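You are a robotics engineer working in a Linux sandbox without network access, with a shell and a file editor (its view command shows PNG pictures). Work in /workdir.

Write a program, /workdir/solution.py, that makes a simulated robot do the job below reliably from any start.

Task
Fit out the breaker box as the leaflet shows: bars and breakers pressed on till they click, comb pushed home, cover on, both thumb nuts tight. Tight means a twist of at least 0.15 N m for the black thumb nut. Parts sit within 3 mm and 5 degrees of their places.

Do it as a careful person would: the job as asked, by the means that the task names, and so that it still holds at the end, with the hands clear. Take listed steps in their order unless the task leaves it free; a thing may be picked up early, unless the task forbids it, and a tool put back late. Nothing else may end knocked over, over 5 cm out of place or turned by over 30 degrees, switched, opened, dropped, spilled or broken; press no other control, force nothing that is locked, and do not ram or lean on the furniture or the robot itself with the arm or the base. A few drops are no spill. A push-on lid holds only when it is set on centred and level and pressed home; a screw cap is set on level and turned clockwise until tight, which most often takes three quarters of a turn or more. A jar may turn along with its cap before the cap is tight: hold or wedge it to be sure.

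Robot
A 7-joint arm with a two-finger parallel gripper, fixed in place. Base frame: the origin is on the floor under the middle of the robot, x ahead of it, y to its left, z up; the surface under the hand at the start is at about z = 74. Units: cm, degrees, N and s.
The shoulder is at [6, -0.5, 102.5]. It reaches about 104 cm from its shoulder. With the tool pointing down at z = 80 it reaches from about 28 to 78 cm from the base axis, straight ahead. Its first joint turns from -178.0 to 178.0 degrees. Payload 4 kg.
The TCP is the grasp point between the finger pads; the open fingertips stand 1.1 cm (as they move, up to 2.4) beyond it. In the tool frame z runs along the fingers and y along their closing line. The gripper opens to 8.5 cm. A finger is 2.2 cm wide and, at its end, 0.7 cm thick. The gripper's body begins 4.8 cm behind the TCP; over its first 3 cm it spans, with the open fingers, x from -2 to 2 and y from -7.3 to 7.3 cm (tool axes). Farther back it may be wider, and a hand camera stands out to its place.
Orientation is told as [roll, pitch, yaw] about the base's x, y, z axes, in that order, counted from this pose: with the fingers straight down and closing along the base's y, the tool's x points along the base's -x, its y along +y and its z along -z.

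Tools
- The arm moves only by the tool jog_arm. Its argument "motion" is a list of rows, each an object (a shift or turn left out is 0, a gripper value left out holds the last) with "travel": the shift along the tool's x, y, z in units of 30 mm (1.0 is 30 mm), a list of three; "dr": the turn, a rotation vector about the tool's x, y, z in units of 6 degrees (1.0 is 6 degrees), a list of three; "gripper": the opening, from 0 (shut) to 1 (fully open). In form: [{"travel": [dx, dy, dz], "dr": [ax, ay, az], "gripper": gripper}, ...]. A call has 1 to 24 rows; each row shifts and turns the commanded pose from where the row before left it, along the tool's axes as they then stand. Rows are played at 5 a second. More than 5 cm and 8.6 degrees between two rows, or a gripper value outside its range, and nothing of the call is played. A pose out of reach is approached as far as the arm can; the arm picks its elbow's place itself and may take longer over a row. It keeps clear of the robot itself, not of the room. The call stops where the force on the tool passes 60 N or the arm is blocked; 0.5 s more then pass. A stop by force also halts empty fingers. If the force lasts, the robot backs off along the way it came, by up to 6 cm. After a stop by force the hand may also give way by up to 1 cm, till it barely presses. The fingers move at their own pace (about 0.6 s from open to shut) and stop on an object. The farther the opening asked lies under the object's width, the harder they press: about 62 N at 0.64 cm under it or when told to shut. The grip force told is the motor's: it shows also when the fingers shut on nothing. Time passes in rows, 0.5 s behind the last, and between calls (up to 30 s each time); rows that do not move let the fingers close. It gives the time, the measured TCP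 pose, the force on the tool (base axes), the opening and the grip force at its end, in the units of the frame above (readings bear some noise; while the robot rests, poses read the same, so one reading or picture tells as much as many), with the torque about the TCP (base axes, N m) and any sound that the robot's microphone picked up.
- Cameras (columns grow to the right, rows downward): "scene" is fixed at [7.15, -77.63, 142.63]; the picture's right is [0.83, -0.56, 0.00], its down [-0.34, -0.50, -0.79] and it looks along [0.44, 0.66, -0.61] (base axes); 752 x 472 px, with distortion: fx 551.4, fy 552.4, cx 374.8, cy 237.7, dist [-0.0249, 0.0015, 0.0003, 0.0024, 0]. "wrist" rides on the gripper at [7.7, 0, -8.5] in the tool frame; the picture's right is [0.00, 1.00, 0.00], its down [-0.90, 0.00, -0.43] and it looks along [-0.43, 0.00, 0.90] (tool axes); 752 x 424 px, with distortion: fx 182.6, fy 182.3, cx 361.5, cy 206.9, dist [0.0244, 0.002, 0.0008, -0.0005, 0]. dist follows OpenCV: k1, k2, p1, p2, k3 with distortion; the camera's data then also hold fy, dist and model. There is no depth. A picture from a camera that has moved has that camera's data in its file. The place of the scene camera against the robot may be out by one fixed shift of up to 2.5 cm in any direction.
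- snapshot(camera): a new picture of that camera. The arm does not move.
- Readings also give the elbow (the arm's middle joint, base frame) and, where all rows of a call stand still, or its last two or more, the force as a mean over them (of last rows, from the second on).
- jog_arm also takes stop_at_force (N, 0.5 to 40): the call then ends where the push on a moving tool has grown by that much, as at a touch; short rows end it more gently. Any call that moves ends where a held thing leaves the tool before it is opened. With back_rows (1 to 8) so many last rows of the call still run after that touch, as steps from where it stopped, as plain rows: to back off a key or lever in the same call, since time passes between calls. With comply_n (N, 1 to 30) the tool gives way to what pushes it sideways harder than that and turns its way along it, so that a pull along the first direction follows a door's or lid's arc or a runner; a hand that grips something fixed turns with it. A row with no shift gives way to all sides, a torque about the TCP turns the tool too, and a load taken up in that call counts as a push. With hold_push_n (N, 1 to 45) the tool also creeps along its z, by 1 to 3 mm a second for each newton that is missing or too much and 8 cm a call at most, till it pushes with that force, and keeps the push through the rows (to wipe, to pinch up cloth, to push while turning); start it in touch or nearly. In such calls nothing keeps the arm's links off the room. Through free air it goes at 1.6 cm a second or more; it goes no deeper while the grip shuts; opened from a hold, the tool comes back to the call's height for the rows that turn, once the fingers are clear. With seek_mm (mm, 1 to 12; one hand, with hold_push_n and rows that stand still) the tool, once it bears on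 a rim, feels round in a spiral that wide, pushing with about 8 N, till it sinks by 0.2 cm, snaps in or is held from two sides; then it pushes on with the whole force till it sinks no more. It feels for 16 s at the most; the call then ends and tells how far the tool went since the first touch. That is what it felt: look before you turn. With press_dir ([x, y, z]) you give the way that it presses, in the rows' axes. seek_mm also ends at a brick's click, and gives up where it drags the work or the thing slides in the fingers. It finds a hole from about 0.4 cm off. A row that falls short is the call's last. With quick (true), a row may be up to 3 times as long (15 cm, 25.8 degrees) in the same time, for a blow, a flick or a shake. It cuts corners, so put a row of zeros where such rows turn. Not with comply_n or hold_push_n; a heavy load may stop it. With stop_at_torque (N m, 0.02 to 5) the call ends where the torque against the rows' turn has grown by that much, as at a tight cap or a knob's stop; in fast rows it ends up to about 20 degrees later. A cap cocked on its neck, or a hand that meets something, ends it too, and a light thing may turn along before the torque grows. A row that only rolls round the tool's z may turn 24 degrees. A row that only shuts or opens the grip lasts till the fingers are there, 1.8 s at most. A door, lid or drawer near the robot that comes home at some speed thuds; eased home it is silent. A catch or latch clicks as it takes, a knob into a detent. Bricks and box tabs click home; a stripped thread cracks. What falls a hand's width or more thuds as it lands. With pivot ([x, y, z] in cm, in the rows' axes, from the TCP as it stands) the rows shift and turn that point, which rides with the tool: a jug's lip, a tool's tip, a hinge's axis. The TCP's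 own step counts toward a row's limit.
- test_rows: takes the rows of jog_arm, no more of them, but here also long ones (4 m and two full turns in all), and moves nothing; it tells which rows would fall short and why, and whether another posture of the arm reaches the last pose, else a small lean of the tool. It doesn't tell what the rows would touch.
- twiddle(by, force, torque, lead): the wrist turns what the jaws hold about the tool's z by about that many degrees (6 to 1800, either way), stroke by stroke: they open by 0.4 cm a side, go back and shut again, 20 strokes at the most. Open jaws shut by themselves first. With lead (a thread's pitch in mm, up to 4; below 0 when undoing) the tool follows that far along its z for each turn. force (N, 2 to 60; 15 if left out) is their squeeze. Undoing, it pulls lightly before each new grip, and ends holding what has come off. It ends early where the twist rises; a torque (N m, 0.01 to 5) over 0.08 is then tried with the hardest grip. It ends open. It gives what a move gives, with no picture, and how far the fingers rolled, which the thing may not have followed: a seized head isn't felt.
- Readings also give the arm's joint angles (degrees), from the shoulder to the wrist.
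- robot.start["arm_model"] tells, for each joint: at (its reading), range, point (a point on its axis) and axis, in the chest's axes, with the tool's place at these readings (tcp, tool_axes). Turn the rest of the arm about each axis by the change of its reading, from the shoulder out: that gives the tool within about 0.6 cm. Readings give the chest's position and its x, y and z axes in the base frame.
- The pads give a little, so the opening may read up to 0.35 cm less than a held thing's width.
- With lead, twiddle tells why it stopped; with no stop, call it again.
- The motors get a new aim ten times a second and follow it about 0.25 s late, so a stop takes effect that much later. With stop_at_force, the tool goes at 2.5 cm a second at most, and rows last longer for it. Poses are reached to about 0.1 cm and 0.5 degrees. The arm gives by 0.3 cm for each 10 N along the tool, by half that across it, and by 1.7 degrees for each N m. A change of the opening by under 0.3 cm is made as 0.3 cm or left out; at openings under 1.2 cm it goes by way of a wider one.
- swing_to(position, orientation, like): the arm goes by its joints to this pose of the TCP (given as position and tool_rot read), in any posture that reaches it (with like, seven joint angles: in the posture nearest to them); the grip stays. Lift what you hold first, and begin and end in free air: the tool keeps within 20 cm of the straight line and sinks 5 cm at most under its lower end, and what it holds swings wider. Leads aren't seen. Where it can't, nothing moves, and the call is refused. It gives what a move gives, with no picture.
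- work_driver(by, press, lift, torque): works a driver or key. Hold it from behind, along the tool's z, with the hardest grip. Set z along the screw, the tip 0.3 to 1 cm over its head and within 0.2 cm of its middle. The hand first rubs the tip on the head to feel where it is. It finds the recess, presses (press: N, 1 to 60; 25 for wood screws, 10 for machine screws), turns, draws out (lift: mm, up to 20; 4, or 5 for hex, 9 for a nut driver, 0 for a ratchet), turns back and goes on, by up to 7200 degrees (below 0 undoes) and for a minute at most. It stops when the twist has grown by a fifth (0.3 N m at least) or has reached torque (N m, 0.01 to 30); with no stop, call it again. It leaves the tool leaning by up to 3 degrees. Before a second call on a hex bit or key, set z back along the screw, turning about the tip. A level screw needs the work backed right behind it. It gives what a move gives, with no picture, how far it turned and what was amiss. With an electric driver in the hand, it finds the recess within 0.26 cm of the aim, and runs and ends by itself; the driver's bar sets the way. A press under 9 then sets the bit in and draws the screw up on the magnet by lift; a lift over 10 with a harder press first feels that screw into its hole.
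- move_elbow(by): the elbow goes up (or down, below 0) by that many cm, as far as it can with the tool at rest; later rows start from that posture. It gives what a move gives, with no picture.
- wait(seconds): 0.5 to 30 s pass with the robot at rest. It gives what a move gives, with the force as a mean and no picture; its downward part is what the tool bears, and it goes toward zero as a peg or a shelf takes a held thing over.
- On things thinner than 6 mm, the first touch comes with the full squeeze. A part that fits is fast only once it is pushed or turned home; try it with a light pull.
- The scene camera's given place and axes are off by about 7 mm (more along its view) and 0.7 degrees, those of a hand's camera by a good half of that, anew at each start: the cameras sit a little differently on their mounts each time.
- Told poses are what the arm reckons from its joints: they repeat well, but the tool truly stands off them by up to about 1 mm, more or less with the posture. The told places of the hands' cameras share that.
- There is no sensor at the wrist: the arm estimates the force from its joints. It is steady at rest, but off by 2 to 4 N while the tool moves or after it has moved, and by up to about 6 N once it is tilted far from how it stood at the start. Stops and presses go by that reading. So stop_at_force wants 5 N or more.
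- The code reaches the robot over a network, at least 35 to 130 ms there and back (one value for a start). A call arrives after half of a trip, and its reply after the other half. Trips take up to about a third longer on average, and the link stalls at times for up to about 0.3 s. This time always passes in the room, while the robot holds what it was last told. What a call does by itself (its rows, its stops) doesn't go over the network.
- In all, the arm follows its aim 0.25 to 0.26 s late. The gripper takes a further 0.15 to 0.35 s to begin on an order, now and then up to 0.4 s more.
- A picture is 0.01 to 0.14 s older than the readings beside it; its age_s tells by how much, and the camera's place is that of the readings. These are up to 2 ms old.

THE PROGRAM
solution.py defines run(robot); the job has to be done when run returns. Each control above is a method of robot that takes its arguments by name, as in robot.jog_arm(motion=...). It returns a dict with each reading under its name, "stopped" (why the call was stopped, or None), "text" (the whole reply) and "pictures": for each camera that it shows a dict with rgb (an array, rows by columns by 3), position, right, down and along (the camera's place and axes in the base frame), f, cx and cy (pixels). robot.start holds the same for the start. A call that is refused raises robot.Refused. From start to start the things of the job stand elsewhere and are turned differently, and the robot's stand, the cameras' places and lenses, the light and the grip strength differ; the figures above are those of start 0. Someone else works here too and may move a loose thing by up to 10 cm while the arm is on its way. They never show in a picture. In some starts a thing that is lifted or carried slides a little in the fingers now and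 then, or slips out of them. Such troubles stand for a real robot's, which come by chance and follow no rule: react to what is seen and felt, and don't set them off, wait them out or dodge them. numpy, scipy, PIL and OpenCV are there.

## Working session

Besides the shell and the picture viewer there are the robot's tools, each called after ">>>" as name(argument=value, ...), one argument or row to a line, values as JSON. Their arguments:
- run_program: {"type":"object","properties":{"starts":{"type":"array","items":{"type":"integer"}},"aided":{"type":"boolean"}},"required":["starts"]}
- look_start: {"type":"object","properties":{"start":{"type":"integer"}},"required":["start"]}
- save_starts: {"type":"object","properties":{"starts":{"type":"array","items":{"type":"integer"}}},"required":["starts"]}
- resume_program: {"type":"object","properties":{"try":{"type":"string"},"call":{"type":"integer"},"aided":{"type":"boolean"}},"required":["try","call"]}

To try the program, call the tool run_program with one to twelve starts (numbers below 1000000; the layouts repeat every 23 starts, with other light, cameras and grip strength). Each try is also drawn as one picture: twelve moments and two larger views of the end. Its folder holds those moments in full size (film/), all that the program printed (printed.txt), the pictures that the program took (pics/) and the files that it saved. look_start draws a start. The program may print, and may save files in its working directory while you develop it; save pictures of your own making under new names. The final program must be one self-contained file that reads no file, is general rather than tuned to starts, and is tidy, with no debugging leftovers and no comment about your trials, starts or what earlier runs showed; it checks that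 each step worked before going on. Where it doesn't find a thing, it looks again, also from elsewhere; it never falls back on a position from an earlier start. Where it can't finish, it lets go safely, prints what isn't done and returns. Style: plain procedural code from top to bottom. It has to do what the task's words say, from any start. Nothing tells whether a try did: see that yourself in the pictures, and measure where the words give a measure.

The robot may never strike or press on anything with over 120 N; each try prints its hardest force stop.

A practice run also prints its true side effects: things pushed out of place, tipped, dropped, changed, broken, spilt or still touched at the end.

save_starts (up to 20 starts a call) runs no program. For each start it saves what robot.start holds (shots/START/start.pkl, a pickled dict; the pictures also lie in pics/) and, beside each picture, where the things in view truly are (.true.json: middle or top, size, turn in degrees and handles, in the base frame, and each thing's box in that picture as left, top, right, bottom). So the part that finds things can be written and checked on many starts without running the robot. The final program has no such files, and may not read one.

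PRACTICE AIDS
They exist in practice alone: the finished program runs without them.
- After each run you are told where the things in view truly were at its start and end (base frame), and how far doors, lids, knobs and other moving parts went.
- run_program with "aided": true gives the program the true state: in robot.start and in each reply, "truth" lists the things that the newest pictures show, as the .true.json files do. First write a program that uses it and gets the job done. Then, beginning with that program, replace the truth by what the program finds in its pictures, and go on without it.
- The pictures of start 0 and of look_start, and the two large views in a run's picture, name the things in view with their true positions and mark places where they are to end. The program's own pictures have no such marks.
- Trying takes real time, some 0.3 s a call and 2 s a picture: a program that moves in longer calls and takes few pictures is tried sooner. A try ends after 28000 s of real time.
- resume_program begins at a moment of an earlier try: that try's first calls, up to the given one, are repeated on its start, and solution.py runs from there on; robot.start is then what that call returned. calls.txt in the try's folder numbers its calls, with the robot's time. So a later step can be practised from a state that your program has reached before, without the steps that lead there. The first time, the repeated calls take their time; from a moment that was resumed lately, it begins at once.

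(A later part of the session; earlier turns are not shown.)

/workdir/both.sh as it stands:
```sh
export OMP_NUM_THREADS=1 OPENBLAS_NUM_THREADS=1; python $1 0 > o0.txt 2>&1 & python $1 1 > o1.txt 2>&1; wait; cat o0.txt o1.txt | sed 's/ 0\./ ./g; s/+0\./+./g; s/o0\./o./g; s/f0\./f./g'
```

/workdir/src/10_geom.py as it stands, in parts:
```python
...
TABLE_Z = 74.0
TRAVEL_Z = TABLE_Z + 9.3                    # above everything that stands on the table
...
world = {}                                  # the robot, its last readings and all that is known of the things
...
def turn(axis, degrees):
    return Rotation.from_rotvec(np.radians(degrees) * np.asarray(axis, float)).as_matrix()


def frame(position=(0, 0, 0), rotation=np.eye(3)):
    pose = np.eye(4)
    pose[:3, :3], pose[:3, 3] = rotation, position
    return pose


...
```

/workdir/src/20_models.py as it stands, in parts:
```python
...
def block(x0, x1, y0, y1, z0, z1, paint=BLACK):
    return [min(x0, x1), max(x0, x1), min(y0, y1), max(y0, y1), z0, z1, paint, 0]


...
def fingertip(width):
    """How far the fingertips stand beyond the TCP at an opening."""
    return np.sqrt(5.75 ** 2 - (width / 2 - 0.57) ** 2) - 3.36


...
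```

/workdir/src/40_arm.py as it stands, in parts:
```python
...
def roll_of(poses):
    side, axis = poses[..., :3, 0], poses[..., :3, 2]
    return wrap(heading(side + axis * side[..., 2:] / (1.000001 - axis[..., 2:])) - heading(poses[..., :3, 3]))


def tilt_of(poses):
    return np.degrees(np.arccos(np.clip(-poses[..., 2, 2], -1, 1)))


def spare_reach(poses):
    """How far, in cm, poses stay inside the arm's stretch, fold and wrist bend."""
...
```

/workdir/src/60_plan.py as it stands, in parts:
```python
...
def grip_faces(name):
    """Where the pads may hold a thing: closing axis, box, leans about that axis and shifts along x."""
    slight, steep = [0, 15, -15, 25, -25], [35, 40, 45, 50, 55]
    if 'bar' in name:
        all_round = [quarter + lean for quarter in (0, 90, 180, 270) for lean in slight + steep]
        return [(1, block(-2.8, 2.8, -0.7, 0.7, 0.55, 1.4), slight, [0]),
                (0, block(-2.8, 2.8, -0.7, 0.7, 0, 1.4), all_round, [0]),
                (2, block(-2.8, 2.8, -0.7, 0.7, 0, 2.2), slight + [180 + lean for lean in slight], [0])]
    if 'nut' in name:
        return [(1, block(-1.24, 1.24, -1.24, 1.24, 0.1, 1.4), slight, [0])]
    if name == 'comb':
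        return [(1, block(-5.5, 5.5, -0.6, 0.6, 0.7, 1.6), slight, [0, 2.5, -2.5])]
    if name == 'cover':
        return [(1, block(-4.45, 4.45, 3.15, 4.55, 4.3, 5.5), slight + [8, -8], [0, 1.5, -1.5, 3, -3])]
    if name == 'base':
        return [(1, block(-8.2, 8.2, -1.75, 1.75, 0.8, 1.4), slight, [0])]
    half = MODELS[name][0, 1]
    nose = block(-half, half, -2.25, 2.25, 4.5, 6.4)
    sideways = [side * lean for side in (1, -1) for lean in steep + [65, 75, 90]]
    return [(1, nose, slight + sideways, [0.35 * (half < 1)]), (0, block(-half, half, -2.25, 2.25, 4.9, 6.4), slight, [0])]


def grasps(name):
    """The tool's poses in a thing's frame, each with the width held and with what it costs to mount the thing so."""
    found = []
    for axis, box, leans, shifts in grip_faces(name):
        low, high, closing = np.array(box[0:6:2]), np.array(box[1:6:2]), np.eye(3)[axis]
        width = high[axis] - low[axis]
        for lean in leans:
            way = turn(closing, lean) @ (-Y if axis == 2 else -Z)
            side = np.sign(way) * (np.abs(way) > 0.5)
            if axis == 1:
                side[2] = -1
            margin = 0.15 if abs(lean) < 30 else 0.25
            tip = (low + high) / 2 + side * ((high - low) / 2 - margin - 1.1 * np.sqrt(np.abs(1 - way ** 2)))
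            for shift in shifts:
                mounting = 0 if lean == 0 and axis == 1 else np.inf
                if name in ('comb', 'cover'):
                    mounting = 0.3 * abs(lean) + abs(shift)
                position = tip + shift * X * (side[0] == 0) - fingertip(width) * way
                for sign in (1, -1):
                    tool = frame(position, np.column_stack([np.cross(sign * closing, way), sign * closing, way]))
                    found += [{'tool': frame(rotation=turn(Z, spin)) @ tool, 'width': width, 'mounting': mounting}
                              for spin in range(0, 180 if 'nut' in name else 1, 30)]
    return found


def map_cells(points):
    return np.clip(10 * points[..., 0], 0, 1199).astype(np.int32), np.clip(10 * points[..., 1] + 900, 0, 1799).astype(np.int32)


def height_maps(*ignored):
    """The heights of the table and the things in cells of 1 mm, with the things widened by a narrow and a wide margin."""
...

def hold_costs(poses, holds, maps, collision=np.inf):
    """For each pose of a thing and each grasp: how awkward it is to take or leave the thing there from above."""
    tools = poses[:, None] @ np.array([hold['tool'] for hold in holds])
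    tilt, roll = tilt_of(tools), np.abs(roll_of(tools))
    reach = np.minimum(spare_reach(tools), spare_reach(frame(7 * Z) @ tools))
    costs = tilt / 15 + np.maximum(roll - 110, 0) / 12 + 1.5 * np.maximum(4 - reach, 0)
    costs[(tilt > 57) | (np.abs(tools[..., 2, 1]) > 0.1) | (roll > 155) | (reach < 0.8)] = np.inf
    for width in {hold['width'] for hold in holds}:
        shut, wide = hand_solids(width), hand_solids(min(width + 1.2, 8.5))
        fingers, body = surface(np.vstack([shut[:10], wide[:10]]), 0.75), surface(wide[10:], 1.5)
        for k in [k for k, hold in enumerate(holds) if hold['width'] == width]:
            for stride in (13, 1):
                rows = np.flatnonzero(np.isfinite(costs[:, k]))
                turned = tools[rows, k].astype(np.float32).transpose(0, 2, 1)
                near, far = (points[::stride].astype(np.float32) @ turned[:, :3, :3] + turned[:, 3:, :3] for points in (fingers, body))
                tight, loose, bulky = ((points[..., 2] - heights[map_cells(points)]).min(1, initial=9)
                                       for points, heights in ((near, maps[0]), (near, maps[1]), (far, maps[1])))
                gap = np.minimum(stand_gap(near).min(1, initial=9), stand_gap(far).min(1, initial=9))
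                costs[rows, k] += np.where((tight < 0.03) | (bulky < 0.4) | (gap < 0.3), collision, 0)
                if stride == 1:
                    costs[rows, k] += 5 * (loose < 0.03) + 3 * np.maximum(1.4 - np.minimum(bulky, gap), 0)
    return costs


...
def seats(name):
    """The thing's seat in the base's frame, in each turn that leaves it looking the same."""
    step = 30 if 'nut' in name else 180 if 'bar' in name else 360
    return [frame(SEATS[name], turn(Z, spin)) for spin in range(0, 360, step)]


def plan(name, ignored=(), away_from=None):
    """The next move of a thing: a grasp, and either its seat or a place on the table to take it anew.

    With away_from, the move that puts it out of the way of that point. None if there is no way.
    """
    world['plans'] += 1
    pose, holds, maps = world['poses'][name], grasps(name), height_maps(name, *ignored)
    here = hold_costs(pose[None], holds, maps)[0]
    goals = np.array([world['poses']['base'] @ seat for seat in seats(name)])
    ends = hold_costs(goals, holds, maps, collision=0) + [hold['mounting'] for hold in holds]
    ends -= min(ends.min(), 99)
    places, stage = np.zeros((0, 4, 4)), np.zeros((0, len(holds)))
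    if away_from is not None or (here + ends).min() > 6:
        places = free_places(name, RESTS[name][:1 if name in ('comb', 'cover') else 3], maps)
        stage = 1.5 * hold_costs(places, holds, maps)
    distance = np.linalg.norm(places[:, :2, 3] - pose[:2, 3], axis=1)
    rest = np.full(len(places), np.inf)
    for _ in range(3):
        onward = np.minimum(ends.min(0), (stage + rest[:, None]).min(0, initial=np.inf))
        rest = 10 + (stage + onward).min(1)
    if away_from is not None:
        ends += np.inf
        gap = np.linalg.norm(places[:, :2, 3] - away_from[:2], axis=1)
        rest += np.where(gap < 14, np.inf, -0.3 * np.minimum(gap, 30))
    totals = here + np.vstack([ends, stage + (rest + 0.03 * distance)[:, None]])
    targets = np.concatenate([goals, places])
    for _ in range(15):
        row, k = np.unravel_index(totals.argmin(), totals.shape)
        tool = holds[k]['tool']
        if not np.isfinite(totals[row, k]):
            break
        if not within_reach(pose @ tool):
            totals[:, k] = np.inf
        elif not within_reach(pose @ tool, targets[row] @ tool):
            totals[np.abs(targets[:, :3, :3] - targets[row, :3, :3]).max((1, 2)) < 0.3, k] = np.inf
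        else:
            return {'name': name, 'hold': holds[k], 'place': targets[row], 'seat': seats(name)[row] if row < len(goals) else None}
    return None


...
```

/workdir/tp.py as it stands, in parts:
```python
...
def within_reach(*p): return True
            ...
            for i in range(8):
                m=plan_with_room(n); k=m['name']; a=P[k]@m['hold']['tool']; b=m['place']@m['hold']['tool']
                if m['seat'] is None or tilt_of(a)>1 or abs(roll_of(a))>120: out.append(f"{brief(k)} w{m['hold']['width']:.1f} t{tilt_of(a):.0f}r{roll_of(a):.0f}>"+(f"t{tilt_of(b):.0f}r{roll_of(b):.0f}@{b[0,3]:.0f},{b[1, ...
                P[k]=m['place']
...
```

```bash
cd /workdir; python - <<'E'
s=open('src/60_plan.py').read()
s=s.replace("""(2, block(-2.8, 2.8, -0.7, 0.7, 0, 2.2), slight + [180 + lean for lean in slight], [0])]""",
"""(2, block(-2.8, 2.8, -0.7, 0.7, 0, 2.2), [side + lean for side in (0, 180) for lean in slight + [40, -40]], [0])]""")
s=s.replace("""            side = np.sign(way) * (np.abs(way) > 0.5)
""","""            side = np.sign(way) * (np.abs(way) > 0.5) * (high - low < 4)
""")
s=s.replace("""            margin = 0.15 if abs(lean) < 30 else 0.25
""","""            margin = 0.15 if abs(lean) < 30 else 0.22
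""")
old=s[s.index("def hold_costs"):s.index("    for width in {hold")]
new='''def hold_costs(tools, holds, maps, lift=TRAVEL_Z - TABLE_Z, collision=np.inf):
    """How awkward it is to come down into tool poses, of which each row has one for each grasp."""
    tilt, roll = tilt_of(tools), np.abs(roll_of(tools))
    reach = np.minimum(spare_reach(tools), spare_reach(frame(lift * Z) @ tools))
    costs = tilt / 15 + np.maximum(roll - 110, 0) / 12 + 1.5 * np.maximum(4 - reach, 0)
    costs[(tilt > 57) | (np.abs(tools[..., 2, 1]) > 0.3) | (roll > 155) | (reach < 0.6)] = np.inf
'''
s=s.replace(old,new)
old=s[s.index("    pose, holds, maps = world['poses'][name], grasps"):s.index("    ends -= ")]
new='''    pose, holds, maps = world['poses'][name], grasps(name), height_maps(name, *ignored)
    tools = np.array([hold['tool'] for hold in holds])
    # A light, thin thing may be taken with the fingers askew: it turns to them as they shut.
    picks = np.array([[pose @ askew(hold, degrees) for hold in holds] for degrees in (0, 13, -13)])
    here = hold_costs(picks, holds, maps)
    here[1:] += [5 if hold['width'] < 2.6 and name != 'cover' else np.inf for hold in holds]
    skews, here = np.array([0, 13, -13])[here.argmin(0)], here.min(0)
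    goals = np.array([world['poses']['base'] @ seat for seat in seats(name)])
    ends = hold_costs(goals[:, None] @ tools, holds, maps, TRAVEL_Z - goals[0, 2, 3], 0) + [hold['mounting'] for hold in holds]
'''
s=s.replace(old,new)
s=s.replace("hold_costs(places, holds, maps)","hold_costs(places[:, None] @ tools, holds, maps)")
s=s.replace("""        tool = holds[k]['tool']
""","""        pick = askew(holds[k], skews[k])
""").replace("within_reach(pose @ tool):","within_reach(pose @ pick):").replace("within_reach(pose @ tool, targets[row] @ tool)","within_reach(pose @ pick, targets[row] @ tools[k])")
s=s.replace("""            return {'name': name, 'hold': holds[k], 'place': targets[row], 'seat': seats(name)[row] if row < len(goals) else None}
""","""            return dict(holds[k], name=name, pick=pick, place=targets[row], seat=seats(name)[row] if row < len(goals) else None)
""")
s=s.replace('''def map_cells(''','''def askew(hold, degrees):
    """A grasp's tool pose, tipped about the fingertips so that one finger is lower than the other."""
    tip, spare = fingertip(hold['width']), (hold['width'] / 2 + 0.7) * np.sin(np.radians(abs(degrees)))
    return hold['tool'] @ frame((tip - spare) * Z, turn(X, degrees)) @ frame(-tip * Z)


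def map_cells(''')
open('src/60_plan.py','w').write(s)
s=open('tp.py').read()
s=s.replace("a=P[k]@m['hold']['tool']; b=m['place']@m['hold']['tool']","a=P[k]@m['pick']; b=m['place']@m['tool']").replace("m['hold']['width']:.1f} t","m['width']:.1f}{'k' if abs(a[2,1])>.1 else ''} t")
open('tp.py','w').write(s)
E
time bash both.sh tp.py
```

```text
24 6 blubar w2.2 t0r70>t0r-103@57,-2 | blubar w5.6 t40r-13>t50r-112@58,-24 | grebar w5.6 t35r94>t55r-59@64,35 | com w1.2k t13r66>S | cov w1.4 t8r-43>S
26 11 blubar w5.6 t0r-40>t0r89@59,35 | blubar w5.6 t55r-92>t35r74@58,35 | grebar w2.2 t0r61>t0r-67@55,42 | grebar w5.6 t40r24>t50r95@56,47 | earlea w4.5 t35r-102>t55r-67@67,27 | cov w1.4 t8r-60>S
28 17 blubar w5.6 t0r-68>t0r95@53,44 | blubar w5.6 t55r94>t35r-24@53,43 | grebar w5.6 t55r-12>t35r110@55,45 | blabre w4.5 t0r-108>t0r-45@50,50 | maiswi w4.5 t0r-4>t0r-23@52,41 | maiswi w4.5 t55r-23>t35r96@54,43 | earlea w4.5 t0r-116>t0r50@66,30 | earlea w4.5 t35r51>t55r93@60,30 | com w1.2k t20r48>S
30 8 blubar w5.6 t15r-15>t15r93@54,48 | blubar w5.6 t45r91>t45r-12@52,47 | grebar w2.2 t0r-48>t0r41@59,40 | grebar w5.6 t55r-50>t35r82@55,43
37 10 blubar w2.2 t0r32>t0r-91@56,1 | blubar w5.6 t35r-1>t55r100@57,40 | grebar w2.2 t0r100>t0r46@64,36 | grebar w5.6 t55r-45>t35r105@63,37 | earlea w4.5 t55r-3>t35r102@60,39 | com w1.2k t13r61>S | cov w1.4 t15r-66>S
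43 9 blubar w5.6 t0r-17>t0r-102@66,33 | blubar w5.6 t35r80>t55r106@63,35 | grebar w5.6 t15r-12>t15r94@63,30 | grebar w5.6 t55r-87>t35r94@62,31 | maiswi w3.6 t15r-4>t15r3@64,32 | earlea w3.6 t15r-35>t15r-27@64,32 | cov w1.4 t15r-50>S
25 6 blubar w5.6 t55r-63>t35r106@47,45 | grebar w5.6 t40r65>t50r101@47,53
27 3 blubar w5.6 t35r76>t55r-2@57,36 | com w1.2k t13r67>S
29 9 blubar w2.2k t20r63>t15r92@53,49 | blubar w5.6 t45r2>t45r89@50,52 | grebar w5.6 t0r79>t0r-72@49,44 | grebar w5.6 t55r106>t35r-43@48,44
34 10 blubar w5.6 t0r-17>t0r84@58,41 | blubar w5.6 t35r83>t55r-67@56,42 | grebar w1.4k t13r63>S | maiswi w4.5 t50r70>t40r98@58,43 | earlea w4.5 t0r-37>t0r-69@57,46 | earlea w4.5 t55r110>t35r69@59,42 | com w1.2k t13r67>S | cov w1.4 t8r-69>S
40 7 blubar w5.6 t55r-48>t35r111@45,36 | maiswi w4.5 t35r72>t55r-54@53,43 | earlea w4.5 t0r-26>t0r-105@62,17 | earlea w4.5 t35r74>t55r-100@62,11
44 7 blubar w5.6 t55r120>t35r-23@57,44 | grebar w2.2 t40r-38>t40r-58@58,55 | grebar w5.6 t55r33>t35r96@57,46 | earlea w3.6 t15r-26>t15r55@57,39 | com w1.2k t20r59>S
real	1m1.514s
user	1m41.265s
sys	0m1.381s
```

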